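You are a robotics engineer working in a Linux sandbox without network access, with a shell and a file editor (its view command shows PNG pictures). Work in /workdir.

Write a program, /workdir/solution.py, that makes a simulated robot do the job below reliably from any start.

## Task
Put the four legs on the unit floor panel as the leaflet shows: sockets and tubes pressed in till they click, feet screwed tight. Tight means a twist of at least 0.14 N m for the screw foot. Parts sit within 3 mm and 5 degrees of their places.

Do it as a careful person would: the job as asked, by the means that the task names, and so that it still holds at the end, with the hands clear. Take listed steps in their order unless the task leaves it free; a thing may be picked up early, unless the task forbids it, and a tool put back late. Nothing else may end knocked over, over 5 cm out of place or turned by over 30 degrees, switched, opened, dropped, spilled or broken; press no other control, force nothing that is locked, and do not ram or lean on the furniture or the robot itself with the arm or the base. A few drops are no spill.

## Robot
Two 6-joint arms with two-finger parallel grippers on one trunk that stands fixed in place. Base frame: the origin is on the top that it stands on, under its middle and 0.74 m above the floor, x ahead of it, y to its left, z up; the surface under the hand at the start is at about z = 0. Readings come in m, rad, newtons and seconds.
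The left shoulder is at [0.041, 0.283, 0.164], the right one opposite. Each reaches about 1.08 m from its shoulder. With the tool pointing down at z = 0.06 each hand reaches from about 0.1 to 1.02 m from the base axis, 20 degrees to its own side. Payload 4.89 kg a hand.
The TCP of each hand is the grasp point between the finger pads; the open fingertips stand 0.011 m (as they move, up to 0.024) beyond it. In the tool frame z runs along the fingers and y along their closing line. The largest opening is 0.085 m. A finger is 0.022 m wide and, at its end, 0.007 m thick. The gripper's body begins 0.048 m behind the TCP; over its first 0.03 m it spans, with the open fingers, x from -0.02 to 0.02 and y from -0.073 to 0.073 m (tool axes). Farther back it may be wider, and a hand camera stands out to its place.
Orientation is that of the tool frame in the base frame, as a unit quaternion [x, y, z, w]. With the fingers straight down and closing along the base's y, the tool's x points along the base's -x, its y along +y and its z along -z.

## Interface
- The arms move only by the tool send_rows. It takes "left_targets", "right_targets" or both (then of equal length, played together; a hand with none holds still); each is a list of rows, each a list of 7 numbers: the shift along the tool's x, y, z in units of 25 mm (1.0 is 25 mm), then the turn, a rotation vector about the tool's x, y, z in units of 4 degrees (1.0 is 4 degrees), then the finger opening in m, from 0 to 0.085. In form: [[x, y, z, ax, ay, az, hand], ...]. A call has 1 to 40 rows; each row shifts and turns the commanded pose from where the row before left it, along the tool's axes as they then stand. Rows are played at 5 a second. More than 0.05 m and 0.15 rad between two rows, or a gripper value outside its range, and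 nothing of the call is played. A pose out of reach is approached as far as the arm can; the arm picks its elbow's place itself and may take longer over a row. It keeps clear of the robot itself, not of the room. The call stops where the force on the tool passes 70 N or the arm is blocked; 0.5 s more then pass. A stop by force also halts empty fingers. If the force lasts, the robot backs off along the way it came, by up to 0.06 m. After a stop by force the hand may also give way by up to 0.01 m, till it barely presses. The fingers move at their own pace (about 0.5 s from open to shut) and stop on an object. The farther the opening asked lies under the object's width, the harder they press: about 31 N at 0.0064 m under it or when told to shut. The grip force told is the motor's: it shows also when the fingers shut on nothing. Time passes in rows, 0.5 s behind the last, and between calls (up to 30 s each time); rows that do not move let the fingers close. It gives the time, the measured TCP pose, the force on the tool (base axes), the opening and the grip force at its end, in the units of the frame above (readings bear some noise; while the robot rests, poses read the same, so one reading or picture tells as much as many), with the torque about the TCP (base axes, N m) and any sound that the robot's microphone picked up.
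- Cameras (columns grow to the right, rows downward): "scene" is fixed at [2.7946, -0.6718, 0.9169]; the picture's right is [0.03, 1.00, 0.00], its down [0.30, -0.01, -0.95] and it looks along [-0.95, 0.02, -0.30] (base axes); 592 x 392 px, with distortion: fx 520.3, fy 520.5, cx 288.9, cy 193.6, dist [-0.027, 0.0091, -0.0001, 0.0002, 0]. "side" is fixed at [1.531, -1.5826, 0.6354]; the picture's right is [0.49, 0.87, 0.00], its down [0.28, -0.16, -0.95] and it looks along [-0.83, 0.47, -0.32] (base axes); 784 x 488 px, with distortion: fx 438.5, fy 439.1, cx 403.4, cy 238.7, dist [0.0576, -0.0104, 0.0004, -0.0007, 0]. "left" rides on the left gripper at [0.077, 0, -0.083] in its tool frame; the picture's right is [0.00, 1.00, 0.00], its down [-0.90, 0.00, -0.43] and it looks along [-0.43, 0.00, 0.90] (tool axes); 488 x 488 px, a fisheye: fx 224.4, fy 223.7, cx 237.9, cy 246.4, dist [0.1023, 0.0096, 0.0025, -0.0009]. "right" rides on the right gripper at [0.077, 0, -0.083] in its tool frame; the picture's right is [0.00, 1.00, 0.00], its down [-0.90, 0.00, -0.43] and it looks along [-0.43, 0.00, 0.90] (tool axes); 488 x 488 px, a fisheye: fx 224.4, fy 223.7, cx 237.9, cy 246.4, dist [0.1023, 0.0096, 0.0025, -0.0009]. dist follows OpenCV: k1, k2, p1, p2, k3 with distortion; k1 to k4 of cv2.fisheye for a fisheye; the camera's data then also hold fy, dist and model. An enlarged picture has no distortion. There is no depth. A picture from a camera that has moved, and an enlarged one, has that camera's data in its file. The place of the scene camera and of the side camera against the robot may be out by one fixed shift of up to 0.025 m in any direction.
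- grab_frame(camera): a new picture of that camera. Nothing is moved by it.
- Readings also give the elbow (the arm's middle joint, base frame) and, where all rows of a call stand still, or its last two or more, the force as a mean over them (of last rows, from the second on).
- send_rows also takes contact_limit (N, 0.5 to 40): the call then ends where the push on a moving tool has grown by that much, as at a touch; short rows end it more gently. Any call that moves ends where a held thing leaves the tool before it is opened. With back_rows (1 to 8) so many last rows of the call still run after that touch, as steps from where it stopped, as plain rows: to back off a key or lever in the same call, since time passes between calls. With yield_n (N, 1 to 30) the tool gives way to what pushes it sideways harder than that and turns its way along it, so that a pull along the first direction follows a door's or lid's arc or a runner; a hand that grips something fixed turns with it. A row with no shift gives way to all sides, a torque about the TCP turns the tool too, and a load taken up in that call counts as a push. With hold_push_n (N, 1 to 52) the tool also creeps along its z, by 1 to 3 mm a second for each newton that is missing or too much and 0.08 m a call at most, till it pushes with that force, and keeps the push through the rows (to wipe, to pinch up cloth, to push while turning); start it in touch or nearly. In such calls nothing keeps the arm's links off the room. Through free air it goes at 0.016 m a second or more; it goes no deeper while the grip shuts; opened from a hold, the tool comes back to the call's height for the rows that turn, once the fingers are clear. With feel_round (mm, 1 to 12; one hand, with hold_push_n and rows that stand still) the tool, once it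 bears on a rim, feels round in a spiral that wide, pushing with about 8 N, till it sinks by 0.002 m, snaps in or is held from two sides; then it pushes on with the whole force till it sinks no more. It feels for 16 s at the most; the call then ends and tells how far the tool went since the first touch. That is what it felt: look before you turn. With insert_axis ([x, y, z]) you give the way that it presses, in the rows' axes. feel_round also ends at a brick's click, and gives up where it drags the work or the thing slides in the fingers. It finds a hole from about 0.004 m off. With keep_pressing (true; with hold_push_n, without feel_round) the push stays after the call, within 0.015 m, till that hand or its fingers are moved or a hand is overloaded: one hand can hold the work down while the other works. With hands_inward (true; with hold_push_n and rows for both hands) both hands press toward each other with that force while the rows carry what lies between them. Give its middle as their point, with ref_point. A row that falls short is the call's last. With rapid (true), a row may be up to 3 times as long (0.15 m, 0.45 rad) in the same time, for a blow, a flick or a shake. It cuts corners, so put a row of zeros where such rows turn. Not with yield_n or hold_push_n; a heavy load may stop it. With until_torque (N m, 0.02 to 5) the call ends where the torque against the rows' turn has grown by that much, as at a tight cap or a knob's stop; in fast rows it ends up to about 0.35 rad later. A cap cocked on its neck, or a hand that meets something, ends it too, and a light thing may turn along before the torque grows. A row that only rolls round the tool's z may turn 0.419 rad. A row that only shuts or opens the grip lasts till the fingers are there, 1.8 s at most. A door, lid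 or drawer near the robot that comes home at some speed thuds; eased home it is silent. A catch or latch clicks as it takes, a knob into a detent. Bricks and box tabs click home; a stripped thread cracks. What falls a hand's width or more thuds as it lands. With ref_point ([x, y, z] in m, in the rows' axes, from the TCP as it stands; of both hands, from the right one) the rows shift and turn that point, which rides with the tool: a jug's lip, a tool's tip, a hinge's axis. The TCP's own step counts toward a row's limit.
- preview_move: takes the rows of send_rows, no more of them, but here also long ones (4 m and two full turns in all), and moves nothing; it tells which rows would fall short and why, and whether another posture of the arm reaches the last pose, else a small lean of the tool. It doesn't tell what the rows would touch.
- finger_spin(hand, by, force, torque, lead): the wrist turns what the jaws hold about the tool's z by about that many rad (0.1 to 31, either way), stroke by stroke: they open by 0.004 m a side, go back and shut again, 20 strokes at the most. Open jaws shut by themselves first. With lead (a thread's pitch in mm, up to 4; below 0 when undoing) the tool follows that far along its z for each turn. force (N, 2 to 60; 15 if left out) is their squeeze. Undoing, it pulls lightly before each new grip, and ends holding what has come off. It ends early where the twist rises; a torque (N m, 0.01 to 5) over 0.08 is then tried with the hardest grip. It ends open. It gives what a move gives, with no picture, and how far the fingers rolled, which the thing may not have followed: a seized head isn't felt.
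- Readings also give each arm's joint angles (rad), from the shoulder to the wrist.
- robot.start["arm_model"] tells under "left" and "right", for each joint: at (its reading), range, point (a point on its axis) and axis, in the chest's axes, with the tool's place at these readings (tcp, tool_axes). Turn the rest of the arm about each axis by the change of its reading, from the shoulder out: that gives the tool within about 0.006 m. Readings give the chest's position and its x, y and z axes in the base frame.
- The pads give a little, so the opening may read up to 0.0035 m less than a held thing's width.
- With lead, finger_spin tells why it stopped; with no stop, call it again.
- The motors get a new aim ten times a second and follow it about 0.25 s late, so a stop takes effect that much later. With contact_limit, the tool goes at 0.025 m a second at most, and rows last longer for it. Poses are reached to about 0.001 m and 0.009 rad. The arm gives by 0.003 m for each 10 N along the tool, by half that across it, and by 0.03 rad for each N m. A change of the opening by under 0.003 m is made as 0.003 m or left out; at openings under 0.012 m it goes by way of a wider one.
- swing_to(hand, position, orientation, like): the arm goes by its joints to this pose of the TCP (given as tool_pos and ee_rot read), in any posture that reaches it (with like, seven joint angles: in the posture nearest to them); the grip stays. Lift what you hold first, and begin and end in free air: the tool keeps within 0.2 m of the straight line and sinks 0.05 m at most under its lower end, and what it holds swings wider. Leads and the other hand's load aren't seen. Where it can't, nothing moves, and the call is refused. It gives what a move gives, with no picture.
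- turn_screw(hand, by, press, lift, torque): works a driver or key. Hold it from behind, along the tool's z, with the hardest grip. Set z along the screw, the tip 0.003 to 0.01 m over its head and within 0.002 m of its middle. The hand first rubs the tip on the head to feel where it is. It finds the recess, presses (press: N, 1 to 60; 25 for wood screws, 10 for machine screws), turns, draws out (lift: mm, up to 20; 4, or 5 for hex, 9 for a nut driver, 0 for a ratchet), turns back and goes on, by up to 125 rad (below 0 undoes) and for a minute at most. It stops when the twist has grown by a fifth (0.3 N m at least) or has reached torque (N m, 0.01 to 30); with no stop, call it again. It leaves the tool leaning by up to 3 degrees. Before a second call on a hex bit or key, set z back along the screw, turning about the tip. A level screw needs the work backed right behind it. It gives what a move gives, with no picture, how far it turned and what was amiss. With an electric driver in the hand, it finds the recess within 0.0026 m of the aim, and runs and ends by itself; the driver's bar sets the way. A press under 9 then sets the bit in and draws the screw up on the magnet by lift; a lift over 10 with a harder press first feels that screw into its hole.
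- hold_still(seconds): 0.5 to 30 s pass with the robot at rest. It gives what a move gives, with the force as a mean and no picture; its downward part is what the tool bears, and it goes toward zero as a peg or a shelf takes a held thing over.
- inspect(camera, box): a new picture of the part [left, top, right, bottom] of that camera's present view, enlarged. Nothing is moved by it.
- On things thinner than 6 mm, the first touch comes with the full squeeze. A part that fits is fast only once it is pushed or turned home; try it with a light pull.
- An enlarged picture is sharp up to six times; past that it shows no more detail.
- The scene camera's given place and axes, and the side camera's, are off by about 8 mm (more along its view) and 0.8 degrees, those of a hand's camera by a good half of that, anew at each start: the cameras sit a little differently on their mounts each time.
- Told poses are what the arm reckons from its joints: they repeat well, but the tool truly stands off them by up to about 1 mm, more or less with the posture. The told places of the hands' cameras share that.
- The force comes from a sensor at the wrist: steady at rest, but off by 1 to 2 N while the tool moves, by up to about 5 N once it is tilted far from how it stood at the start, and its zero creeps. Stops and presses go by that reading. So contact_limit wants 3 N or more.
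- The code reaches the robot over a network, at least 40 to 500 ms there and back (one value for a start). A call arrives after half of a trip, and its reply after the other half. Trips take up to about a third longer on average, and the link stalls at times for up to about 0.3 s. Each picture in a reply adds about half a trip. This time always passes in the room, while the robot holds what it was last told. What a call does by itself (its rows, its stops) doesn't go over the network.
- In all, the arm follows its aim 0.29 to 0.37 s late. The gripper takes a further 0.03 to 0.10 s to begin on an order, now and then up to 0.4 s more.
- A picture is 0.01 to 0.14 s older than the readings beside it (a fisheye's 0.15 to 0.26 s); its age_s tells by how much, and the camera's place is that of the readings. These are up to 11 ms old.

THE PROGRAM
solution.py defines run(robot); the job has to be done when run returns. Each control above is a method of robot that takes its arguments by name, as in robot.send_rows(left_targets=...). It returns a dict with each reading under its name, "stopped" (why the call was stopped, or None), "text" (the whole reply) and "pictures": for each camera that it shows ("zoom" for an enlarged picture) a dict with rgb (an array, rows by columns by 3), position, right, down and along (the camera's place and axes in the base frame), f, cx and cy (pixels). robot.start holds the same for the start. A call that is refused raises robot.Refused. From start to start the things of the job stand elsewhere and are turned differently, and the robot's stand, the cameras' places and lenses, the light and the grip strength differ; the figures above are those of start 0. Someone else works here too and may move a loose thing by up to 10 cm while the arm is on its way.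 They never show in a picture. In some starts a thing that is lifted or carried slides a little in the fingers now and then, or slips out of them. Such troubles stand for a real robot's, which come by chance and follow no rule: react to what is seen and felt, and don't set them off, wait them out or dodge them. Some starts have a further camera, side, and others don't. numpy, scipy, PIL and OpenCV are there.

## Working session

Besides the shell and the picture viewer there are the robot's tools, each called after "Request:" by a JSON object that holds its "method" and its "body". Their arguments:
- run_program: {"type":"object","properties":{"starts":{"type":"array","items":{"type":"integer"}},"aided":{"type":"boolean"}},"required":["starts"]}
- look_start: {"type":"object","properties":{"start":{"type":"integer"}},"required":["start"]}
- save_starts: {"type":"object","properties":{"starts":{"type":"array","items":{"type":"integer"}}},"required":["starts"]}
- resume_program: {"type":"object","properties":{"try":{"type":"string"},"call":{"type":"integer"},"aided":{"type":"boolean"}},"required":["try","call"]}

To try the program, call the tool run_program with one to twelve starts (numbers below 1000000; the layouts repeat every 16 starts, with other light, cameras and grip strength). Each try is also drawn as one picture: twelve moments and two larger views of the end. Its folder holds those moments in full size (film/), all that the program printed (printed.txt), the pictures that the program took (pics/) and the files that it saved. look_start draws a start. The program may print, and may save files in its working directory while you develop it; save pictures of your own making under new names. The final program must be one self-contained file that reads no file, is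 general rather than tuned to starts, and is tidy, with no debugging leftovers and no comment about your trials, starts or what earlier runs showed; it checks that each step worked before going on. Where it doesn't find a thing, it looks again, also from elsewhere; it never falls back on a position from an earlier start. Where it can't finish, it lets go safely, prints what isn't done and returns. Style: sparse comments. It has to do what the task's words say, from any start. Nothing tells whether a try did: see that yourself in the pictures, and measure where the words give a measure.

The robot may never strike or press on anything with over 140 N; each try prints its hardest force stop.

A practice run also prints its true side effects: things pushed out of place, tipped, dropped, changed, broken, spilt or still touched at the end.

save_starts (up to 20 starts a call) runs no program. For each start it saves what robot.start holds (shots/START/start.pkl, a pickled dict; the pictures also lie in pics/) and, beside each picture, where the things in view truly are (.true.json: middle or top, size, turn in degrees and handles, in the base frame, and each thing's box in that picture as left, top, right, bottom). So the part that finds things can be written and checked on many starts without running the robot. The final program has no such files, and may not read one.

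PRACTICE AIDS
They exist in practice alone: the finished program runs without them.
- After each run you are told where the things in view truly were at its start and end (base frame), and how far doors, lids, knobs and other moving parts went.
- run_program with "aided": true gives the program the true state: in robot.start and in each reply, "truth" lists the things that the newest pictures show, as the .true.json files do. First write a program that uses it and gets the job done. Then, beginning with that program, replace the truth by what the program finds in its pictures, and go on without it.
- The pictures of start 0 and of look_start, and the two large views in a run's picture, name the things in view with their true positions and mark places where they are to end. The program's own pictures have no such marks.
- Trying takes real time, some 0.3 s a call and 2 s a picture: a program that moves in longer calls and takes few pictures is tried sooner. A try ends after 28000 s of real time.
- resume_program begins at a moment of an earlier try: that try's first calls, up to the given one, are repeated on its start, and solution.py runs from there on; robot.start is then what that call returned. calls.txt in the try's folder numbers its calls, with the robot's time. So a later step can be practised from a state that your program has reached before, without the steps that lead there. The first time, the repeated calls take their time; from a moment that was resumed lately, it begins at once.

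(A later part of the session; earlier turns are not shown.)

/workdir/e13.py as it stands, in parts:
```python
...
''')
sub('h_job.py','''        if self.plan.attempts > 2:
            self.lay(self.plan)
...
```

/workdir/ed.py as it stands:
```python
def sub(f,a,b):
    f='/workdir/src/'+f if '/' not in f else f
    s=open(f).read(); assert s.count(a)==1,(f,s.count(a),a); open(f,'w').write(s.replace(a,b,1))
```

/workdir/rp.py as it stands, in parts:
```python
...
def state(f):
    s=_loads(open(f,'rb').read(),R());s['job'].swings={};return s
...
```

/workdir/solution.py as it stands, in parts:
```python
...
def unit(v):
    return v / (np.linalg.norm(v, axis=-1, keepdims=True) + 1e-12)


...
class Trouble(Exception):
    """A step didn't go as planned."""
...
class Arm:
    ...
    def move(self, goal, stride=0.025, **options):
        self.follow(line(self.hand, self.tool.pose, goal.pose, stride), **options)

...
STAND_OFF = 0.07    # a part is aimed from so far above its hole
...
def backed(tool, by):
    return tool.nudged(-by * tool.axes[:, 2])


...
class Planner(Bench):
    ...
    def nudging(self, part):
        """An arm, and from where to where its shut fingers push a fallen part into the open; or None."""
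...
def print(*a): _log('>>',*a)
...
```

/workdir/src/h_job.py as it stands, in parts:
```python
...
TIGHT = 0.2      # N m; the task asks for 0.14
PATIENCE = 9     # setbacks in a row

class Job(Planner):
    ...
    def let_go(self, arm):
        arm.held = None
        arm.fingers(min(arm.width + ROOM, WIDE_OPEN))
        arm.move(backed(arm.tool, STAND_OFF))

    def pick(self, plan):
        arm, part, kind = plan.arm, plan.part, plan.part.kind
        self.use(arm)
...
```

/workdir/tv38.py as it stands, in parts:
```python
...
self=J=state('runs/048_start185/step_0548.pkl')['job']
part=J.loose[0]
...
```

```bash
cd /workdir && cat > e14.py <<'E'
from ed import sub
sub('h_job.py','''        arm.move(backed(arm.tool, STAND_OFF))
        self.in_doubt = True

    def hover''','''        arm.move(backed(arm.tool, STAND_OFF))
        raise Trouble(f"the {part.kind.name} lay where no grip takes it, and has been pushed aside")

    def hover''')
sub('h_job.py',"PATIENCE = 9     #","PATIENCE = 12    #")
E
python3 e14.py; ./mk.sh; cat > tv42.py <<'E'
from rp import *
import time,sys
seen=set()
for f in sorted(sum((glob.glob(d+'/step_*.pkl') for d in sys.argv[1:]),[])):
    J=state(f)['job']
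    for p in J.loose:
        key=(f.split('/')[1],*np.round(p.middle,2))
        if p.fallen and key not in seen and abs(p.axes[2,2])<0.95:
            seen.add(key);t=time.time();r=J.nudging(p)
            builtins.print(f.split('/')[1],p.kind.name,p.middle,round(time.time()-t,1),r and (r[0].hand,np.round(unit(r[2].origin-r[1].origin)[:2],1)),flush=True)
E
(python3 tv42.py runs/053_* > v/a.txt 2>&1 &  python3 tv42.py runs/055_* > v/b.txt 2>&1; wait); cat v/a.txt v/b.txt | wc -l;  cat v/a.txt v/b.txt | grep -E 'None|Error|Trace'; head -n 5 v/b.txt; awk 'length>120' solution.py | wc -l; python3 -m pyflakes solution.py 2>&1 | head; grep -n -E 'open\(|truth|pickle|print\(' solution.py
```

```text
1674
68
053_start194 foot [ 0.335 -0.03   0.024] 2.0 None
053_start196 foot [0.44  0.072 0.02 ] 1.4 None
055_start195 foot [ 0.357 -0.035  0.02 ] 1.0 ('left', array([0.5, 0.9]))
055_start195 foot [0.407 0.022 0.019] 1.1 ('right', array([0.5, 0.9]))
055_start195 foot [ 0.207 -0.021  0.018] 1.9 ('left', array([1., 0.]))
055_start197 tube [0.473 0.144 0.024] 1.4 ('left', array([0.9, 0.5]))
055_start197 tube [ 0.506 -0.094  0.032] 1.8 ('right', array([ 0., -1.]))
0
python3.13: No module named pyflakes
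1643:                print(trouble)
1647:                print(loss)
1665:                print(trouble)
1674:        print("not done: " + "; ".join(job.undone()) if job.undone() else "done")
```

```bash
cd /workdir && rm -rf src_v4 && cp -r src src_v4 && cp solution.py v/final_candidate.py && md5sum solution.py && tail -n 12 solution.py
```

```text
e1c8fd42a1ced63b19e479400255107e  solution.py
                chore()
            except Trouble as trouble:
                print(trouble)


def run(robot):
    job = Job(robot)
    try:
        job.work()
    finally:
        job.leave()
        print("not done: " + "; ".join(job.undone()) if job.undone() else "done")
```

Request:
{"method": "run_program", "body": {"starts": [4000,4001,4002,4003,4004,4005,4006,4007], "aided": false}}

```text
start 4000: the program ran to its end; ended at 1187 s after 552 calls; force stops 0; side effects: none; picture: runs/056_start4000/film.png
truly, at the start (base frame, m): unit floor panel middle [0.522, -0.13, 0.009], turned 129.0 degrees; leg socket middle [0.732, -0.463, 0.032], turned 126.0 degrees; leg tube middle [0.886, -0.353, 0.059], turned 126.0 degrees; screw foot middle [0.293, -0.011, 0.037], turned 135.0 degrees; leg socket middle [0.673, -0.382, 0.032], turned 126.0 degrees; leg tube middle [0.428, 0.124, 0.059], turned 135.0 degrees; screw foot middle [0.223, 0.06, 0.037], turned 135.0 degrees; leg socket middle [0.806, -0.41, 0.032], turned 126.0 degrees; leg tube middle [0.828, -0.271, 0.059], turned 126.0 degrees; screw foot middle [0.359, 0.054, 0.037], turned 135.0 degrees; leg socket middle [0.748, -0.328, 0.032], turned 126.0 degrees; leg tube middle [0.357, 0.194, 0.059], turned 135.0 degrees; screw foot middle [0.288, 0.125, 0.037], turned 135.0 degrees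; unit floor leaflet middle [0.298, -0.334, 0.133], turned 142.0 degrees; unit floor parts board middle [0.329, 0.095, 0.023], turned 135.0 degrees; unit floor parts board middle [0.784, -0.364, 0.013], turned 126.0 degrees
truly, at the end (base frame, m): unit floor panel middle [0.523, -0.135, 0.009], turned 129.0 degrees; leg socket middle [0.506, -0.265, 0.027], turned 142.0 degrees; leg tube middle [0.653, -0.145, 0.074], turned 141.0 degrees; screw foot middle [0.506, -0.265, 0.116], turned 160.0 degrees; leg socket middle [0.392, -0.126, 0.027], turned 156.0 degrees; leg tube middle [0.539, -0.005, 0.074], turned 137.0 degrees; screw foot middle [0.392, -0.126, 0.116], turned 160.0 degrees; leg socket middle [0.653, -0.145, 0.027], turned 157.0 degrees; leg tube middle [0.506, -0.265, 0.074], turned 126.0 degrees; screw foot middle [0.653, -0.145, 0.116], turned 144.0 degrees; leg socket middle [0.539, -0.005, 0.027], turned 156.0 degrees; leg tube middle [0.392, -0.126, 0.074], turned 104.0 degrees; screw foot middle [0.539, -0.005, 0.116], turned 145.0 degrees
truly, parts that move: brown spares box tuck flap turns from 90 (shut) to 0 (open) degrees: -0 at the start, -0 to -0 on the way, -0 at the end; brown spares box left lid wing turns from 90 (shut) to 0 (open) degrees: 0 at the start, 0 to 0 on the way, 0 at the end
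done

start 4001: the program ran to its end; ended at 1044 s after 487 calls; force stops 0; side effects: none; picture: runs/056_start4001/film.png
truly, at the start (base frame, m): unit floor panel middle [0.496, -0.081, 0.009], turned 130.0 degrees; leg socket middle [0.716, -0.357, 0.032], turned 133.0 degrees; leg tube middle [0.856, -0.229, 0.059], turned 133.0 degrees; screw foot middle [0.293, 0.06, 0.037], turned 135.0 degrees; leg socket middle [0.649, -0.284, 0.032], turned 133.0 degrees; leg tube middle [0.428, 0.194, 0.059], turned 135.0 degrees; screw foot middle [0.223, 0.131, 0.037], turned 135.0 degrees; leg socket middle [0.784, -0.295, 0.032], turned 133.0 degrees; leg tube middle [0.789, -0.155, 0.059], turned 133.0 degrees; screw foot middle [0.359, 0.125, 0.037], turned 135.0 degrees; leg socket middle [0.716, -0.221, 0.032], turned 133.0 degrees; leg tube middle [0.357, 0.265, 0.059], turned 135.0 degrees; screw foot middle [0.288, 0.196, 0.037], turned 135.0 degrees; unit floor parts board middle [0.756, -0.253, 0.013], turned 133.0 degrees; unit floor leaflet middle [0.315, -0.345, 0.133], turned 122.0 degrees; unit floor parts board middle [0.329, 0.166, 0.023], turned 135.0 degrees
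truly, at the end (base frame, m): unit floor panel middle [0.498, -0.077, 0.009], turned 130.0 degrees; leg socket middle [0.481, -0.208, 0.027], turned 132.0 degrees; leg tube middle [0.628, -0.086, 0.074], turned 148.0 degrees; screw foot middle [0.481, -0.208, 0.116], turned 142.0 degrees; leg socket middle [0.366, -0.07, 0.027], turned 163.0 degrees; leg tube middle [0.513, 0.052, 0.074], turned 119.0 degrees; screw foot middle [0.366, -0.07, 0.116], turned 132.0 degrees; leg socket middle [0.628, -0.086, 0.027], turned 133.0 degrees; leg tube middle [0.481, -0.208, 0.074], turned 118.0 degrees; screw foot middle [0.628, -0.086, 0.116], turned 129.0 degrees; leg socket middle [0.513, 0.052, 0.027], turned 161.0 degrees; leg tube middle [0.366, -0.07, 0.074], turned 90.0 degrees; screw foot middle [0.513, 0.052, 0.116], turned 140.0 degrees
truly, parts that move: brown spares box left lid wing turns from 90 (shut) to 0 (open) degrees: 0 at the start, 0 to 0 on the way, 0 at the end; brown spares box tuck flap turns from 90 (shut) to 0 (open) degrees: -0 at the start, -0 to -0 on the way, -0 at the end
done

start 4002: the program ran to its end; ended at 1115 s after 537 calls; force stops 0; side effects: none; picture: runs/056_start4002/film.png
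truly, at the start (base frame, m): unit floor panel middle [0.502, -0.163, 0.009], turned 147.0 degrees; leg socket middle [0.731, -0.441, 0.032], turned 132.0 degrees; leg tube middle [0.871, -0.313, 0.059], turned 132.0 degrees; screw foot middle [0.293, -0.011, 0.037], turned 135.0 degrees; leg socket middle [0.664, -0.367, 0.032], turned 132.0 degrees; leg tube middle [0.428, 0.124, 0.059], turned 135.0 degrees; screw foot middle [0.223, 0.06, 0.037], turned 135.0 degrees; leg socket middle [0.799, -0.379, 0.032], turned 132.0 degrees; leg tube middle [0.804, -0.239, 0.059], turned 132.0 degrees; screw foot middle [0.359, 0.054, 0.037], turned 135.0 degrees; leg socket middle [0.732, -0.305, 0.032], turned 132.0 degrees; leg tube middle [0.357, 0.194, 0.059], turned 135.0 degrees; screw foot middle [0.288, 0.125, 0.037], turned 135.0 degrees; unit floor parts board middle [0.771, -0.337, 0.013], turned 132.0 degrees; unit floor leaflet middle [0.332, -0.453, 0.133], turned 133.0 degrees
truly, at the end (base frame, m): unit floor panel middle [0.5, -0.162, 0.009], turned 147.0 degrees; leg socket middle [0.523, -0.292, 0.027], turned 146.0 degrees; leg tube middle [0.523, -0.292, 0.074], turned 133.0 degrees; screw foot middle [0.523, -0.292, 0.116], turned 85.0 degrees; leg socket middle [0.372, -0.194, 0.027], turned 162.0 degrees; leg tube middle [0.372, -0.194, 0.074], turned 105.0 degrees; screw foot middle [0.372, -0.194, 0.116], turned 98.0 degrees; leg socket middle [0.627, -0.132, 0.027], turned 148.0 degrees; leg tube middle [0.627, -0.132, 0.074], turned 148.0 degrees; screw foot middle [0.627, -0.132, 0.116], turned 113.0 degrees; leg socket middle [0.476, -0.034, 0.027], turned 163.0 degrees; leg tube middle [0.476, -0.034, 0.074], turned 105.0 degrees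; screw foot middle [0.476, -0.034, 0.116], turned 115.0 degrees
truly, parts that move: brown spares box left lid wing turns from 90 (shut) to 0 (open) degrees: 0 at the start, 0 to 0 on the way, 0 at the end; brown spares box tuck flap turns from 90 (shut) to 0 (open) degrees: -0 at the start, -0 to -0 on the way, -0 at the end
done

start 4003: the program ran to its end; ended at 1108 s after 493 calls; force stops 0; side effects: none; picture: runs/056_start4003/film.png
truly, at the start (base frame, m): unit floor panel middle [0.512, -0.099, 0.009], turned 137.0 degrees; leg socket middle [0.735, -0.37, 0.032], turned 137.0 degrees; leg tube middle [0.866, -0.231, 0.059], turned 137.0 degrees; screw foot middle [0.293, 0.06, 0.037], turned 135.0 degrees; leg socket middle [0.663, -0.301, 0.032], turned 137.0 degrees; leg tube middle [0.428, 0.194, 0.059], turned 135.0 degrees; screw foot middle [0.223, 0.131, 0.037], turned 135.0 degrees; leg socket middle [0.799, -0.303, 0.032], turned 137.0 degrees; leg tube middle [0.793, -0.163, 0.059], turned 137.0 degrees; screw foot middle [0.359, 0.125, 0.037], turned 135.0 degrees; leg socket middle [0.726, -0.234, 0.032], turned 137.0 degrees; leg tube middle [0.357, 0.265, 0.059], turned 135.0 degrees; screw foot middle [0.288, 0.196, 0.037], turned 135.0 degrees; unit floor parts board middle [0.329, 0.166, 0.023], turned 135.0 degrees; unit floor leaflet middle [0.301, -0.331, 0.133], turned 120.0 degrees; unit floor parts board middle [0.768, -0.263, 0.013], turned 137.0 degrees
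truly, at the end (base frame, m): unit floor panel middle [0.516, -0.096, 0.009], turned 137.0 degrees; leg socket middle [0.516, -0.227, 0.027], turned 151.0 degrees; leg tube middle [0.516, -0.227, 0.074], turned 121.0 degrees; screw foot middle [0.516, -0.227, 0.116], turned 146.0 degrees; leg socket middle [0.384, -0.104, 0.027], turned 168.0 degrees; leg tube middle [0.514, 0.034, 0.074], turned 119.0 degrees; screw foot middle [0.384, -0.104, 0.116], turned 127.0 degrees; leg socket middle [0.646, -0.089, 0.027], turned 151.0 degrees; leg tube middle [0.646, -0.089, 0.074], turned 137.0 degrees; screw foot middle [0.646, -0.089, 0.116], turned 128.0 degrees; leg socket middle [0.514, 0.034, 0.027], turned 167.0 degrees; leg tube middle [0.384, -0.104, 0.074], turned 90.0 degrees; screw foot middle [0.514, 0.034, 0.116], turned 123.0 degrees
truly, parts that move: brown spares box tuck flap turns from 90 (shut) to 0 (open) degrees: -0 at the start, -0 to -0 on the way, -0 at the end
done

start 4004: the program ran to its end; ended at 1030 s after 508 calls; force stops 0; side effects: none; picture: runs/056_start4004/film.png
truly, at the start (base frame, m): unit floor panel middle [0.55, -0.032, 0.009], turned 133.0 degrees; leg socket middle [0.74, -0.376, 0.032], turned 133.0 degrees; leg tube middle [0.878, -0.246, 0.059], turned 133.0 degrees; screw foot middle [0.286, 0.068, 0.037], turned 133.0 degrees; leg socket middle [0.671, -0.304, 0.032], turned 133.0 degrees; leg tube middle [0.425, 0.197, 0.059], turned 133.0 degrees; screw foot middle [0.218, 0.141, 0.037], turned 133.0 degrees; leg socket middle [0.807, -0.313, 0.032], turned 133.0 degrees; leg tube middle [0.809, -0.173, 0.059], turned 133.0 degrees; screw foot middle [0.353, 0.131, 0.037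], turned 133.0 degrees; leg socket middle [0.738, -0.241, 0.032], turned 133.0 degrees; leg tube middle [0.357, 0.271, 0.059], turned 133.0 degrees; screw foot middle [0.285, 0.204, 0.037], turned 133.0 degrees; unit floor leaflet middle [0.297, -0.318, 0.133], turned 120.0 degrees; unit floor parts board middle [0.778, -0.271, 0.013], turned 133.0 degrees; unit floor parts board middle [0.325, 0.173, 0.023], turned 133.0 degrees
truly, at the end (base frame, m): unit floor panel middle [0.549, -0.034, 0.009], turned 133.0 degrees; leg socket middle [0.541, -0.165, 0.027], turned 163.0 degrees; leg tube middle [0.679, -0.035, 0.074], turned 164.0 degrees; screw foot middle [0.541, -0.165, 0.116], turned 139.0 degrees; leg socket middle [0.417, -0.034, 0.027], turned 164.0 degrees; leg tube middle [0.417, -0.034, 0.074], turned 102.0 degrees; screw foot middle [0.417, -0.034, 0.116], turned 134.0 degrees; leg socket middle [0.679, -0.035, 0.027], turned 148.0 degrees; leg tube middle [0.541, -0.165, 0.074], turned 118.0 degrees; screw foot middle [0.679, -0.035, 0.116], turned 142.0 degrees; leg socket middle [0.556, 0.096, 0.027], turned 162.0 degrees; leg tube middle [0.556, 0.096, 0.074], turned 118.0 degrees; screw foot middle [0.556, 0.096, 0.116], turned 140.0 degrees
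done

start 4005: the program ran to its end; ended at 999 s after 496 calls; force stops 0; side effects: none; picture: runs/056_start4005/film.png
truly, at the start (base frame, m): unit floor panel middle [0.508, -0.095, 0.009], turned 140.0 degrees; leg socket middle [0.732, -0.378, 0.032], turned 135.0 degrees; leg tube middle [0.867, -0.244, 0.059], turned 135.0 degrees; screw foot middle [0.293, 0.06, 0.037], turned 135.0 degrees; leg socket middle [0.662, -0.307, 0.032], turned 135.0 degrees; leg tube middle [0.428, 0.194, 0.059], turned 135.0 degrees; screw foot middle [0.223, 0.131, 0.037], turned 135.0 degrees; leg socket middle [0.797, -0.313, 0.032], turned 135.0 degrees; leg tube middle [0.796, -0.173, 0.059], turned 135.0 degrees; screw foot middle [0.359, 0.125, 0.037], turned 135.0 degrees; leg socket middle [0.727, -0.242, 0.032], turned 135.0 degrees; leg tube middle [0.357, 0.265, 0.059], turned 135.0 degrees; screw foot middle [0.288, 0.196, 0.037], turned 135.0 degrees; unit floor parts board middle [0.329, 0.166, 0.023], turned 135.0 degrees; unit floor parts board middle [0.768, -0.272, 0.013], turned 135.0 degrees; unit floor leaflet middle [0.306, -0.366, 0.133], turned 121.0 degrees
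truly, at the end (base frame, m): unit floor panel middle [0.508, -0.088, 0.009], turned 140.0 degrees; leg socket middle [0.515, -0.22, 0.027], turned 45.0 degrees; leg tube middle [0.638, -0.074, 0.074], turned 166.0 degrees; screw foot middle [0.515, -0.22, 0.116], turned 153.0 degrees; leg socket middle [0.378, -0.104, 0.027], turned 135.0 degrees; leg tube middle [0.378, -0.104, 0.074], turned 103.0 degrees; screw foot middle [0.378, -0.104, 0.116], turned 128.0 degrees; leg socket middle [0.638, -0.074, 0.027], turned 150.0 degrees; leg tube middle [0.515, -0.22, 0.074], turned 120.0 degrees; screw foot middle [0.638, -0.074, 0.116], turned 137.0 degrees; leg socket middle [0.5, 0.042, 0.027], turned 135.0 degrees; leg tube middle [0.5, 0.042, 0.074], turned 106.0 degrees; screw foot middle [0.5, 0.042, 0.116], turned 127.0 degrees
truly, parts that move: brown spares box left lid wing turns from 90 (shut) to 0 (open) degrees: 0 at the start, 0 to 0 on the way, 0 at the end; brown spares box tuck flap turns from 90 (shut) to 0 (open) degrees: -0 at the start, -0 to -0 on the way, -0 at the end
done

start 4006: the program ran to its end; ended at 1127 s after 496 calls; force stops 0; side effects: none; picture: runs/056_start4006/film.png
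truly, at the start (base frame, m): unit floor panel middle [0.518, -0.094, 0.009], turned 136.0 degrees; leg socket middle [0.738, -0.381, 0.032], turned 132.0 degrees; leg tube middle [0.879, -0.253, 0.059], turned 132.0 degrees; screw foot middle [0.316, 0.05, 0.037], turned 139.0 degrees; leg socket middle [0.671, -0.307, 0.032], turned 132.0 degrees; leg tube middle [0.442, 0.193, 0.059], turned 139.0 degrees; screw foot middle [0.241, 0.116, 0.037], turned 139.0 degrees; leg socket middle [0.806, -0.319, 0.032], turned 132.0 degrees; leg tube middle [0.812, -0.179, 0.059], turned 132.0 degrees; screw foot middle [0.377, 0.119, 0.037], turned 139.0 degrees; leg socket middle [0.739, -0.245, 0.032], turned 132.0 degrees; leg tube middle [0.366, 0.259, 0.059], turned 139.0 degrees; screw foot middle [0.302, 0.185, 0.037], turned 139.0 degrees; unit floor parts board middle [0.779, -0.277, 0.013], turned 132.0 degrees; unit floor leaflet middle [0.295, -0.324, 0.133], turned 124.0 degrees; unit floor parts board middle [0.345, 0.158, 0.023], turned 139.0 degrees
truly, at the end (base frame, m): unit floor panel middle [0.516, -0.089, 0.009], turned 135.0 degrees; leg socket middle [0.512, -0.22, 0.027], turned 41.0 degrees; leg tube middle [0.646, -0.086, 0.074], turned 165.0 degrees; screw foot middle [0.512, -0.22, 0.116], turned 145.0 degrees; leg socket middle [0.385, -0.093, 0.027], turned 132.0 degrees; leg tube middle [0.519, 0.042, 0.074], turned 118.0 degrees; screw foot middle [0.385, -0.093, 0.116], turned 130.0 degrees; leg socket middle [0.646, -0.086, 0.027], turned 147.0 degrees; leg tube middle [0.512, -0.22, 0.074], turned 116.0 degrees; screw foot middle [0.646, -0.086, 0.116], turned 129.0 degrees; leg socket middle [0.519, 0.042, 0.027], turned 147.0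 degrees; leg tube middle [0.385, -0.093, 0.074], turned 95.0 degrees; screw foot middle [0.519, 0.042, 0.116], turned 135.0 degrees
truly, parts that move: brown spares box left lid wing turns from 90 (shut) to 0 (open) degrees: 0 at the start, 0 to 0 on the way, 0 at the end
done

start 4007: the program ran to its end; ended at 1043 s after 514 calls; force stops 0; side effects: none; picture: runs/056_start4007/film.png
truly, at the start (base frame, m): unit floor panel middle [0.559, -0.057, 0.009], turned 139.0 degrees; leg socket middle [0.733, -0.37, 0.032], turned 138.0 degrees; leg tube middle [0.861, -0.229, 0.059], turned 138.0 degrees; screw foot middle [0.293, 0.06, 0.037], turned 135.0 degrees; leg socket middle [0.659, -0.302, 0.032], turned 138.0 degrees; leg tube middle [0.428, 0.194, 0.059], turned 135.0 degrees; screw foot middle [0.223, 0.131, 0.037], turned 135.0 degrees; leg socket middle [0.795, -0.302, 0.032], turned 138.0 degrees; leg tube middle [0.787, -0.162, 0.059], turned 138.0 degrees; screw foot middle [0.359, 0.125, 0.037], turned 135.0 degrees; leg socket middle [0.721, -0.234, 0.032], turned 138.0 degrees; leg tube middle [0.357, 0.265, 0.059], turned 135.0 degrees; screw foot middle [0.288, 0.196, 0.037], turned 135.0 degrees; unit floor parts board middle [0.763, -0.262, 0.013], turned 138.0 degrees; unit floor leaflet middle [0.289, -0.32, 0.133], turned 126.0 degrees; unit floor parts board middle [0.329, 0.166, 0.023], turned 135.0 degrees
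truly, at the end (base frame, m): unit floor panel middle [0.559, -0.053, 0.009], turned 138.0 degrees; leg socket middle [0.561, -0.185, 0.027], turned 136.0 degrees; leg tube middle [0.688, -0.043, 0.074], turned 167.0 degrees; screw foot middle [0.561, -0.185, 0.116], turned 142.0 degrees; leg socket middle [0.427, -0.065, 0.027], turned 136.0 degrees; leg tube middle [0.427, -0.065, 0.074], turned 103.0 degrees; screw foot middle [0.427, -0.065, 0.116], turned 141.0 degrees; leg socket middle [0.688, -0.043, 0.027], turned 151.0 degrees; leg tube middle [0.561, -0.185, 0.074], turned 134.0 degrees; screw foot middle [0.688, -0.043, 0.116], turned 144.0 degrees; leg socket middle [0.554, 0.077, 0.027], turned 152.0 degrees; leg tube middle [0.554, 0.077, 0.074], turned 120.0 degrees; screw foot middle [0.554, 0.077, 0.116], turned 139.0 degrees
truly, parts that move: brown spares box left lid wing turns from 90 (shut) to 0 (open) degrees: 0 at the start, 0 to 0 on the way, 0 at the end; brown spares box tuck flap turns from 90 (shut) to 0 (open) degrees: -0 at the start, -0 to -0 on the way, -0 at the end
done
```

View /workdir/runs/056_start4000/film.png

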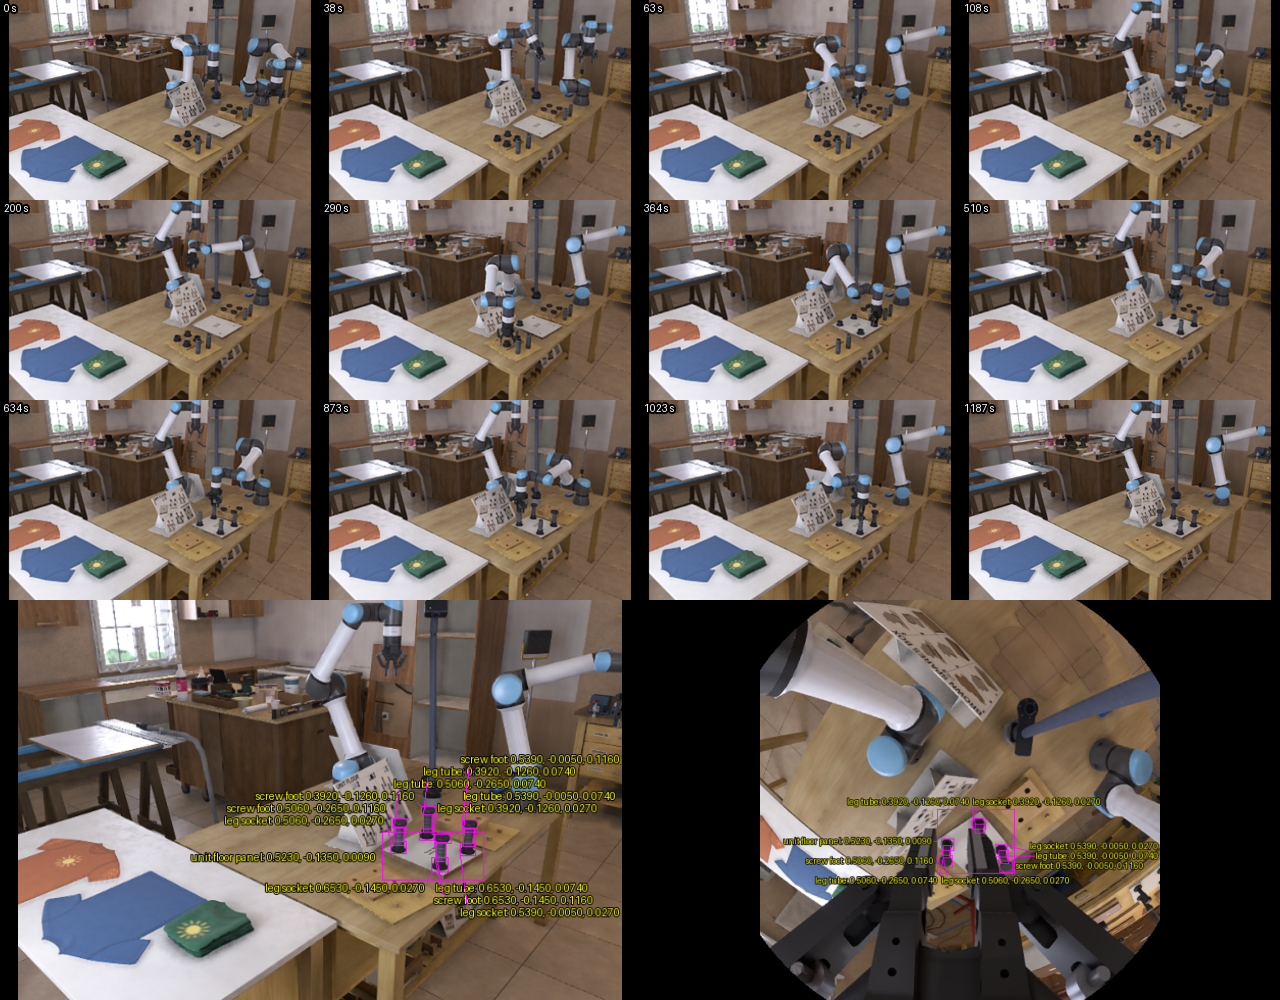

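Request:
{"method": "run_program", "body": {"starts": [4008,4009,4010,4011,4012,4013,4014,4015], "aided": false}}

```text
start 4008: the program ran to its end; ended at 1066 s after 492 calls; force stops 0; side effects: none; picture: runs/057_start4008/film.png
truly, at the start (base frame, m): unit floor panel middle [0.543, -0.056, 0.009], turned 134.0 degrees; leg socket middle [0.742, -0.381, 0.032], turned 138.0 degrees; leg tube middle [0.87, -0.24, 0.059], turned 138.0 degrees; screw foot middle [0.31, 0.046, 0.037], turned 133.0 degrees; leg socket middle [0.668, -0.314, 0.032], turned 138.0 degrees; leg tube middle [0.448, 0.176, 0.059], turned 133.0 degrees; screw foot middle [0.242, 0.118, 0.037], turned 133.0 degrees; leg socket middle [0.804, -0.313, 0.032], turned 138.0 degrees; leg tube middle [0.795, -0.173, 0.059], turned 138.0 degrees; screw foot middle [0.377, 0.109, 0.037], turned 133.0 degrees; leg socket middle [0.73, -0.246, 0.032], turned 138.0 degrees; leg tube middle [0.379, 0.249, 0.059], turned 133.0 degrees; screw foot middle [0.308, 0.181, 0.037], turned 133.0 degrees
truly, at the end (base frame, m): unit floor panel middle [0.546, -0.054, 0.009], turned 134.0 degrees; leg socket middle [0.539, -0.185, 0.027], turned 48.0 degrees; leg tube middle [0.539, -0.185, 0.074], turned 123.0 degrees; screw foot middle [0.539, -0.185, 0.116], turned 126.0 degrees; leg socket middle [0.415, -0.055, 0.027], turned 137.0 degrees; leg tube middle [0.415, -0.055, 0.074], turned 102.0 degrees; screw foot middle [0.415, -0.055, 0.116], turned 125.0 degrees; leg socket middle [0.677, -0.054, 0.027], turned 152.0 degrees; leg tube middle [0.677, -0.054, 0.074], turned 138.0 degrees; screw foot middle [0.677, -0.054, 0.116], turned 141.0 degrees; leg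 socket middle [0.552, 0.076, 0.027], turned 153.0 degrees; leg tube middle [0.552, 0.076, 0.074], turned 119.0 degrees; screw foot middle [0.552, 0.076, 0.116], turned 143.0 degrees
truly, parts that move: brown spares box left lid wing turns from 90 (shut) to 0 (open) degrees: 0 at the start, 0 to 0 on the way, 0 at the end
done

start 4009: the program ran to its end; ended at 1326 s after 565 calls; force stops 0; side effects: none; picture: runs/057_start4009/film.png
truly, at the start (base frame, m): unit floor panel middle [0.521, 0.14, 0.009], turned 140.0 degrees; leg socket middle [0.743, -0.184, 0.032], turned 129.0 degrees; leg tube middle [0.89, -0.064, 0.059], turned 129.0 degrees; screw foot middle [0.289, 0.279, 0.037], turned 131.0 degrees; leg socket middle [0.679, -0.107, 0.032], turned 129.0 degrees; leg tube middle [0.432, 0.404, 0.059], turned 131.0 degrees; screw foot middle [0.223, 0.355, 0.037], turned 131.0 degrees; leg socket middle [0.814, -0.126, 0.032], turned 129.0 degrees; leg tube middle [0.826, 0.014, 0.059], turned 129.0 degrees; screw foot middle [0.358, 0.34, 0.037], turned 131.0 degrees; leg socket middle [0.75, -0.049, 0.032], turned 129.0 degrees; leg tube middle [0.366, 0.48, 0.059], turned 131.0 degrees; screw foot middle [0.292, 0.415, 0.037], turned 131.0 degrees; unit floor parts board middle [0.331, 0.383, 0.023], turned 131.0 degrees; unit floor leaflet middle [0.29, -0.118, 0.133], turned 152.0 degrees
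truly, at the end (base frame, m): unit floor panel middle [0.519, 0.145, 0.009], turned 139.0 degrees; leg socket middle [0.524, 0.013, 0.027], turned 143.0 degrees; leg tube middle [0.524, 0.013, 0.074], turned 140.0 degrees; screw foot middle [0.524, 0.013, 0.116], turned 107.0 degrees; leg socket middle [0.388, 0.131, 0.027], turned 128.0 degrees; leg tube middle [0.388, 0.131, 0.074], turned 85.0 degrees; screw foot middle [0.388, 0.131, 0.116], turned 107.0 degrees; leg socket middle [0.648, 0.156, 0.027], turned 140.0 degrees; leg tube middle [0.648, 0.156, 0.074], turned 129.0 degrees; screw foot middle [0.648, 0.156, 0.116], turned 108.0 degrees; leg socket middle [0.512, 0.275, 0.027], turned 144.0 degrees; leg tube middle [0.512, 0.275, 0.074], turned 86.0 degrees; screw foot middle [0.512, 0.275, 0.116], turned 108.0 degrees
truly, parts that move: brown spares box left lid wing turns from 90 (shut) to 0 (open) degrees: 0 at the start, 0 to 0 on the way, 0 at the end; brown spares box tuck flap turns from 90 (shut) to 0 (open) degrees: -0 at the start, -0 to -0 on the way, -0 at the end
the socket has left the right hand
the tube has left the right hand
done

start 4010: the program ran to its end; ended at 1018 s after 496 calls; force stops 0; side effects: none; picture: runs/057_start4010/film.png
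truly, at the start (base frame, m): unit floor panel middle [0.56, 0.16, 0.009], turned 135.0 degrees; leg socket middle [0.734, -0.158, 0.032], turned 135.0 degrees; leg tube middle [0.869, -0.025, 0.059], turned 135.0 degrees; screw foot middle [0.293, 0.272, 0.037], turned 135.0 degrees; leg socket middle [0.663, -0.087, 0.032], turned 135.0 degrees; leg tube middle [0.428, 0.407, 0.059], turned 135.0 degrees; screw foot middle [0.223, 0.343, 0.037], turned 135.0 degrees; leg socket middle [0.799, -0.094, 0.032], turned 135.0 degrees; leg tube middle [0.799, 0.046, 0.059], turned 135.0 degrees; screw foot middle [0.359, 0.337, 0.037], turned 135.0 degrees; leg socket middle [0.729, -0.022, 0.032], turned 135.0 degrees; leg tube middle [0.357, 0.477, 0.059], turned 135.0 degrees; screw foot middle [0.288, 0.408, 0.037], turned 135.0 degrees; unit floor parts board middle [0.329, 0.378, 0.023], turned 135.0 degrees; unit floor leaflet middle [0.328, -0.1, 0.133], turned 150.0 degrees; unit floor parts board middle [0.77, -0.052, 0.013], turned 135.0 degrees
truly, at the end (base frame, m): unit floor panel middle [0.56, 0.156, 0.009], turned 134.0 degrees; leg socket middle [0.428, 0.154, 0.027], turned 164.0 degrees; leg tube middle [0.553, 0.025, 0.074], turned 134.0 degrees; screw foot middle [0.553, 0.025, 0.116], turned 113.0 degrees; leg socket middle [0.565, 0.286, 0.027], turned 164.0 degrees; leg tube middle [0.565, 0.286, 0.074], turned 115.0 degrees; screw foot middle [0.428, 0.154, 0.116], turned 113.0 degrees; leg socket middle [0.553, 0.025, 0.027], turned 149.0 degrees; leg tube middle [0.69, 0.157, 0.074], turned 133.0 degrees; screw foot middle [0.69, 0.157, 0.116], turned 129.0 degrees; leg socket middle [0.69, 0.157, 0.027], turned 148.0 degrees; leg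 tube middle [0.428, 0.154, 0.074], turned 66.0 degrees; screw foot middle [0.565, 0.286, 0.116], turned 112.0 degrees
truly, parts that move: brown spares box tuck flap turns from 90 (shut) to 0 (open) degrees: -0 at the start, -0 to -0 on the way, -0 at the end
done

start 4011: the program ran to its end; ended at 1634 s after 781 calls; force stops 0; side effects: none; picture: runs/057_start4011/film.png
truly, at the start (base frame, m): unit floor panel middle [0.759, -0.232, 0.009], turned 81.0 degrees; leg socket middle [0.707, -0.627, 0.032], turned 91.0 degrees; leg tube middle [0.897, -0.624, 0.059], turned 91.0 degrees; screw foot middle [0.707, 0.026, 0.037], turned 87.0 degrees; leg socket middle [0.705, -0.527, 0.032], turned 91.0 degrees; leg tube middle [0.897, 0.015, 0.059], turned 87.0 degrees; screw foot middle [0.713, 0.126, 0.037], turned 87.0 degrees; leg socket middle [0.799, -0.626, 0.032], turned 91.0 degrees; leg tube middle [0.895, -0.524, 0.059], turned 91.0 degrees; screw foot middle [0.799, 0.021, 0.037], turned 87.0 degrees; leg socket middle [0.797, -0.526, 0.032], turned 91.0 degrees; leg tube middle [0.903, 0.115, 0.059], turned 87.0 degrees; screw foot middle [0.805, 0.121, 0.037], turned 87.0 degrees; unit floor leaflet middle [0.403, -0.278, 0.133], turned 99.0 degrees; unit floor parts board middle [0.81, 0.07, 0.023], turned 87.0 degrees; brown spares box left lid wing middle [0.461, 0.409, 0.002], turned to 0.0 degrees (shut 90.0, open 0.0)
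truly, at the end (base frame, m): unit floor panel middle [0.76, -0.232, 0.009], turned 80.0 degrees; leg socket middle [0.65, -0.304, 0.027], turned 116.0 degrees; leg tube middle [0.837, -0.336, 0.074], turned 106.0 degrees; screw foot middle [0.837, -0.336, 0.116], turned 66.0 degrees; leg socket middle [0.681, -0.127, 0.027], turned 110.0 degrees; leg tube middle [0.868, -0.159, 0.074], turned 104.0 degrees; screw foot middle [0.65, -0.304, 0.116], turned 68.0 degrees; leg socket middle [0.837, -0.336, 0.027], turned 120.0 degrees; leg tube middle [0.65, -0.304, 0.074], turned 106.0 degrees; screw foot middle [0.868, -0.159, 0.116], turned 84.0 degrees; leg socket middle [0.868, -0.159, 0.027], turned 25.0 degrees; leg tube middle [0.681, -0.127, 0.074], turned 78.0 degrees; screw foot middle [0.681, -0.127, 0.116], turned 82.0 degrees; brown spares box front wall middle [0.34, 0.703, 0.002], turned to 0.0 degrees (shut 90.0, open 0.0)
truly, parts that move: brown spares box left lid wing turns from 90 (shut) to 0 (open) degrees: 0 at the start, 0 to 0 on the way, 0 at the end; brown spares box front wall turns from 90 (shut) to 0 (open) degrees: 0 at the start, 0 to 0 on the way, 0 at the end; brown spares box tuck flap turns from 90 (shut) to 0 (open) degrees: -0 at the start, -0 to -0 on the way, -0 at the end
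the socket has left the right hand
the socket has left the right hand
the socket has left the right hand
the tube has left the right hand
no hand can turn the foot
no hand can turn the foot
no hand can turn the foot
no hand can turn the foot
no hand can turn the foot
no hand can turn the foot
no hand can turn the foot
no hand can turn the foot
no hand can turn the foot
done

start 4012: the program ran to its end; ended at 1014 s after 492 calls; force stops 0; side effects: none; picture: runs/057_start4012/film.png
truly, at the start (base frame, m): unit floor panel middle [0.507, -0.05, 0.009], turned 137.0 degrees; leg socket middle [0.695, -0.338, 0.032], turned 132.0 degrees; leg tube middle [0.836, -0.211, 0.059], turned 132.0 degrees; screw foot middle [0.284, 0.081, 0.037], turned 136.0 degrees; leg socket middle [0.628, -0.264, 0.032], turned 132.0 degrees; leg tube middle [0.416, 0.218, 0.059], turned 136.0 degrees; screw foot middle [0.212, 0.151, 0.037], turned 136.0 degrees; leg socket middle [0.764, -0.276, 0.032], turned 132.0 degrees; leg tube middle [0.77, -0.137, 0.059], turned 132.0 degrees; screw foot middle [0.348, 0.148, 0.037], turned 136.0 degrees; leg socket middle [0.697, -0.202, 0.032], turned 132.0 degrees; leg tube middle [0.344, 0.287, 0.059], turned 136.0 degrees; screw foot middle [0.276, 0.217, 0.037], turned 136.0 degrees; unit floor leaflet middle [0.263, -0.3, 0.133], turned 140.0 degrees; unit floor parts board middle [0.318, 0.188, 0.023], turned 136.0 degrees
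truly, at the end (base frame, m): unit floor panel middle [0.503, -0.047, 0.009], turned 137.0 degrees; leg socket middle [0.503, -0.178, 0.027], turned 132.0 degrees; leg tube middle [0.503, -0.178, 0.074], turned 119.0 degrees; screw foot middle [0.503, -0.178, 0.116], turned 145.0 degrees; leg socket middle [0.372, -0.055, 0.027], turned 131.0 degrees; leg tube middle [0.502, 0.083, 0.074], turned 120.0 degrees; screw foot middle [0.372, -0.055, 0.116], turned 126.0 degrees; leg socket middle [0.633, -0.04, 0.027], turned 147.0 degrees; leg tube middle [0.633, -0.04, 0.074], turned 131.0 degrees; screw foot middle [0.633, -0.04, 0.116], turned 129.0 degrees; leg socket middle [0.502, 0.083, 0.027], turned 146.0 degrees; leg tube middle [0.372, -0.055, 0.074], turned 92.0 degrees; screw foot middle [0.502, 0.083, 0.116], turned 129.0 degrees
truly, parts that move: brown spares box left lid wing turns from 90 (shut) to 0 (open) degrees: 0 at the start, 0 to 0 on the way, 0 at the end; brown spares box tuck flap turns from 90 (shut) to 0 (open) degrees: -0 at the start, -0 to -0 on the way, -0 at the end
done

start 4013: the program ran to its end; ended at 1020 s after 527 calls; force stops 0; side effects: none; picture: runs/057_start4013/film.png
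truly, at the start (base frame, m): unit floor panel middle [0.513, 0.179, 0.009], turned 134.0 degrees; leg socket middle [0.728, -0.082, 0.032], turned 138.0 degrees; leg tube middle [0.856, 0.058, 0.059], turned 138.0 degrees; screw foot middle [0.305, 0.331, 0.037], turned 134.0 degrees; leg socket middle [0.654, -0.015, 0.032], turned 138.0 degrees; leg tube middle [0.441, 0.464, 0.059], turned 134.0 degrees; screw foot middle [0.236, 0.403, 0.037], turned 134.0 degrees; leg socket middle [0.79, -0.014, 0.032], turned 138.0 degrees; leg tube middle [0.782, 0.126, 0.059], turned 138.0 degrees; screw foot middle [0.371, 0.395, 0.037], turned 134.0 degrees; leg socket middle [0.716, 0.053, 0.032], turned 138.0 degrees; leg tube middle [0.372, 0.535, 0.059], turned 134.0 degrees; screw foot middle [0.301, 0.467, 0.037], turned 134.0 degrees; unit floor leaflet middle [0.302, -0.075, 0.133], turned 140.0 degrees
truly, at the end (base frame, m): unit floor panel middle [0.509, 0.178, 0.009], turned 133.0 degrees; leg socket middle [0.501, 0.047, 0.027], turned 151.0 degrees; leg tube middle [0.639, 0.177, 0.074], turned 136.0 degrees; screw foot middle [0.378, 0.178, 0.116], turned 110.0 degrees; leg socket middle [0.378, 0.178, 0.027], turned 167.0 degrees; leg tube middle [0.378, 0.178, 0.074], turned 90.0 degrees; screw foot middle [0.501, 0.047, 0.116], turned 171.0 degrees; leg socket middle [0.639, 0.177, 0.027], turned 151.0 degrees; leg tube middle [0.501, 0.047, 0.074], turned 122.0 degrees; screw foot middle [0.639, 0.177, 0.116], turned 111.0 degrees; leg socket middle [0.516, 0.308, 0.027], turned 152.0 degrees; leg tube middle [0.516, 0.308, 0.074], turned 89.0 degrees; screw foot middle [0.516, 0.308, 0.116], turned 94.0 degrees
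truly, parts that move: brown spares box left lid wing turns from 90 (shut) to 0 (open) degrees: 0 at the start, 0 to 0 on the way, 0 at the end; brown spares box tuck flap turns from 90 (shut) to 0 (open) degrees: -0 at the start, -0 to -0 on the way, -0 at the end
done

start 4014: the program ran to its end; ended at 1355 s after 601 calls; force stops 0; side effects: none; picture: runs/057_start4014/film.png
truly, at the start (base frame, m): unit floor panel middle [0.55, -0.099, 0.009], turned 126.0 degrees; leg socket middle [0.731, -0.444, 0.032], turned 134.0 degrees; leg tube middle [0.869, -0.313, 0.059], turned 134.0 degrees; screw foot middle [0.294, -0.003, 0.037], turned 138.0 degrees; leg socket middle [0.662, -0.371, 0.032], turned 134.0 degrees; leg tube middle [0.422, 0.137, 0.059], turned 138.0 degrees; screw foot middle [0.221, 0.064, 0.037], turned 138.0 degrees; leg socket middle [0.798, -0.38, 0.032], turned 134.0 degrees; leg tube middle [0.799, -0.24, 0.059], turned 134.0 degrees; screw foot middle [0.356, 0.065, 0.037], turned 138.0 degrees; leg socket middle [0.729, -0.308, 0.032], turned 134.0 degrees; leg tube middle [0.348, 0.205, 0.059], turned 138.0 degrees; screw foot middle [0.282, 0.132, 0.037], turned 138.0 degrees; unit floor leaflet middle [0.286, -0.357, 0.133], turned 121.0 degrees; unit floor parts board middle [0.769, -0.339, 0.013], turned 134.0 degrees; unit floor parts board middle [0.325, 0.104, 0.023], turned 138.0 degrees
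truly, at the end (base frame, m): unit floor panel middle [0.547, -0.095, 0.009], turned 125.0 degrees; leg socket middle [0.521, -0.224, 0.027], turned 146.0 degrees; leg tube middle [0.676, -0.114, 0.074], turned 149.0 degrees; screw foot middle [0.521, -0.224, 0.116], turned 108.0 degrees; leg socket middle [0.416, -0.077, 0.027], turned 164.0 degrees; leg tube middle [0.571, 0.033, 0.074], turned 123.0 degrees; screw foot middle [0.416, -0.077, 0.116], turned 117.0 degrees; leg socket middle [0.676, -0.114, 0.027], turned 149.0 degrees; leg tube middle [0.521, -0.224, 0.074], turned 134.0 degrees; screw foot middle [0.676, -0.114, 0.116], turned 115.0 degrees; leg socket middle [0.571, 0.033, 0.027], turned 164.0 degrees; leg tube middle [0.416, -0.077, 0.074], turned 106.0 degrees; screw foot middle [0.571, 0.033, 0.116], turned 116.0 degrees
truly, parts that move: brown spares box left lid wing turns from 90 (shut) to 0 (open) degrees: 0 at the start, 0 to 0 on the way, 0 at the end; brown spares box tuck flap turns from 90 (shut) to 0 (open) degrees: -0 at the start, -0 to -0 on the way, -0 at the end
done

start 4015: the program ran to its end; ended at 1106 s after 526 calls; force stops 0; side effects: none; picture: runs/057_start4015/film.png
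truly, at the start (base frame, m): unit floor panel middle [0.532, 0.145, 0.009], turned 140.0 degrees; leg socket middle [0.731, -0.153, 0.032], turned 139.0 degrees; leg tube middle [0.857, -0.011, 0.059], turned 139.0 degrees; screw foot middle [0.289, 0.285, 0.037], turned 135.0 degrees; leg socket middle [0.656, -0.087, 0.032], turned 139.0 degrees; leg tube middle [0.423, 0.42, 0.059], turned 135.0 degrees; screw foot middle [0.218, 0.356, 0.037], turned 135.0 degrees; leg socket middle [0.792, -0.084, 0.032], turned 139.0 degrees; leg tube middle [0.782, 0.056, 0.059], turned 139.0 degrees; screw foot middle [0.354, 0.351, 0.037], turned 135.0 degrees; leg socket middle [0.717, -0.018, 0.032], turned 139.0 degrees; leg tube middle [0.352, 0.491, 0.059], turned 135.0 degrees; screw foot middle [0.283, 0.421, 0.037], turned 135.0 degrees; unit floor parts board middle [0.324, 0.392, 0.023], turned 135.0 degrees; unit floor leaflet middle [0.351, -0.135, 0.133], turned 153.0 degrees
truly, at the end (base frame, m): unit floor panel middle [0.529, 0.146, 0.009], turned 139.0 degrees; leg socket middle [0.534, 0.014, 0.027], turned 153.0 degrees; leg tube middle [0.658, 0.158, 0.074], turned 153.0 degrees; screw foot middle [0.534, 0.014, 0.116], turned 113.0 degrees; leg socket middle [0.398, 0.132, 0.027], turned 137.0 degrees; leg tube middle [0.398, 0.132, 0.074], turned 89.0 degrees; screw foot middle [0.398, 0.132, 0.116], turned 116.0 degrees; leg socket middle [0.658, 0.158, 0.027], turned 153.0 degrees; leg tube middle [0.534, 0.014, 0.074], turned 123.0 degrees; screw foot middle [0.658, 0.158, 0.116], turned 114.0 degrees; leg socket middle [0.522, 0.276, 0.027], turned 153.0 degrees; leg tube middle [0.522, 0.276, 0.074], turned 90.0 degrees; screw foot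 middle [0.522, 0.276, 0.116], turned 114.0 degrees
truly, parts that move: brown spares box left lid wing turns from 90 (shut) to 0 (open) degrees: 0 at the start, 0 to 0 on the way, 0 at the end; brown spares box tuck flap turns from 90 (shut) to 0 (open) degrees: -0 at the start, -0 to -0 on the way, -0 at the end
done
```

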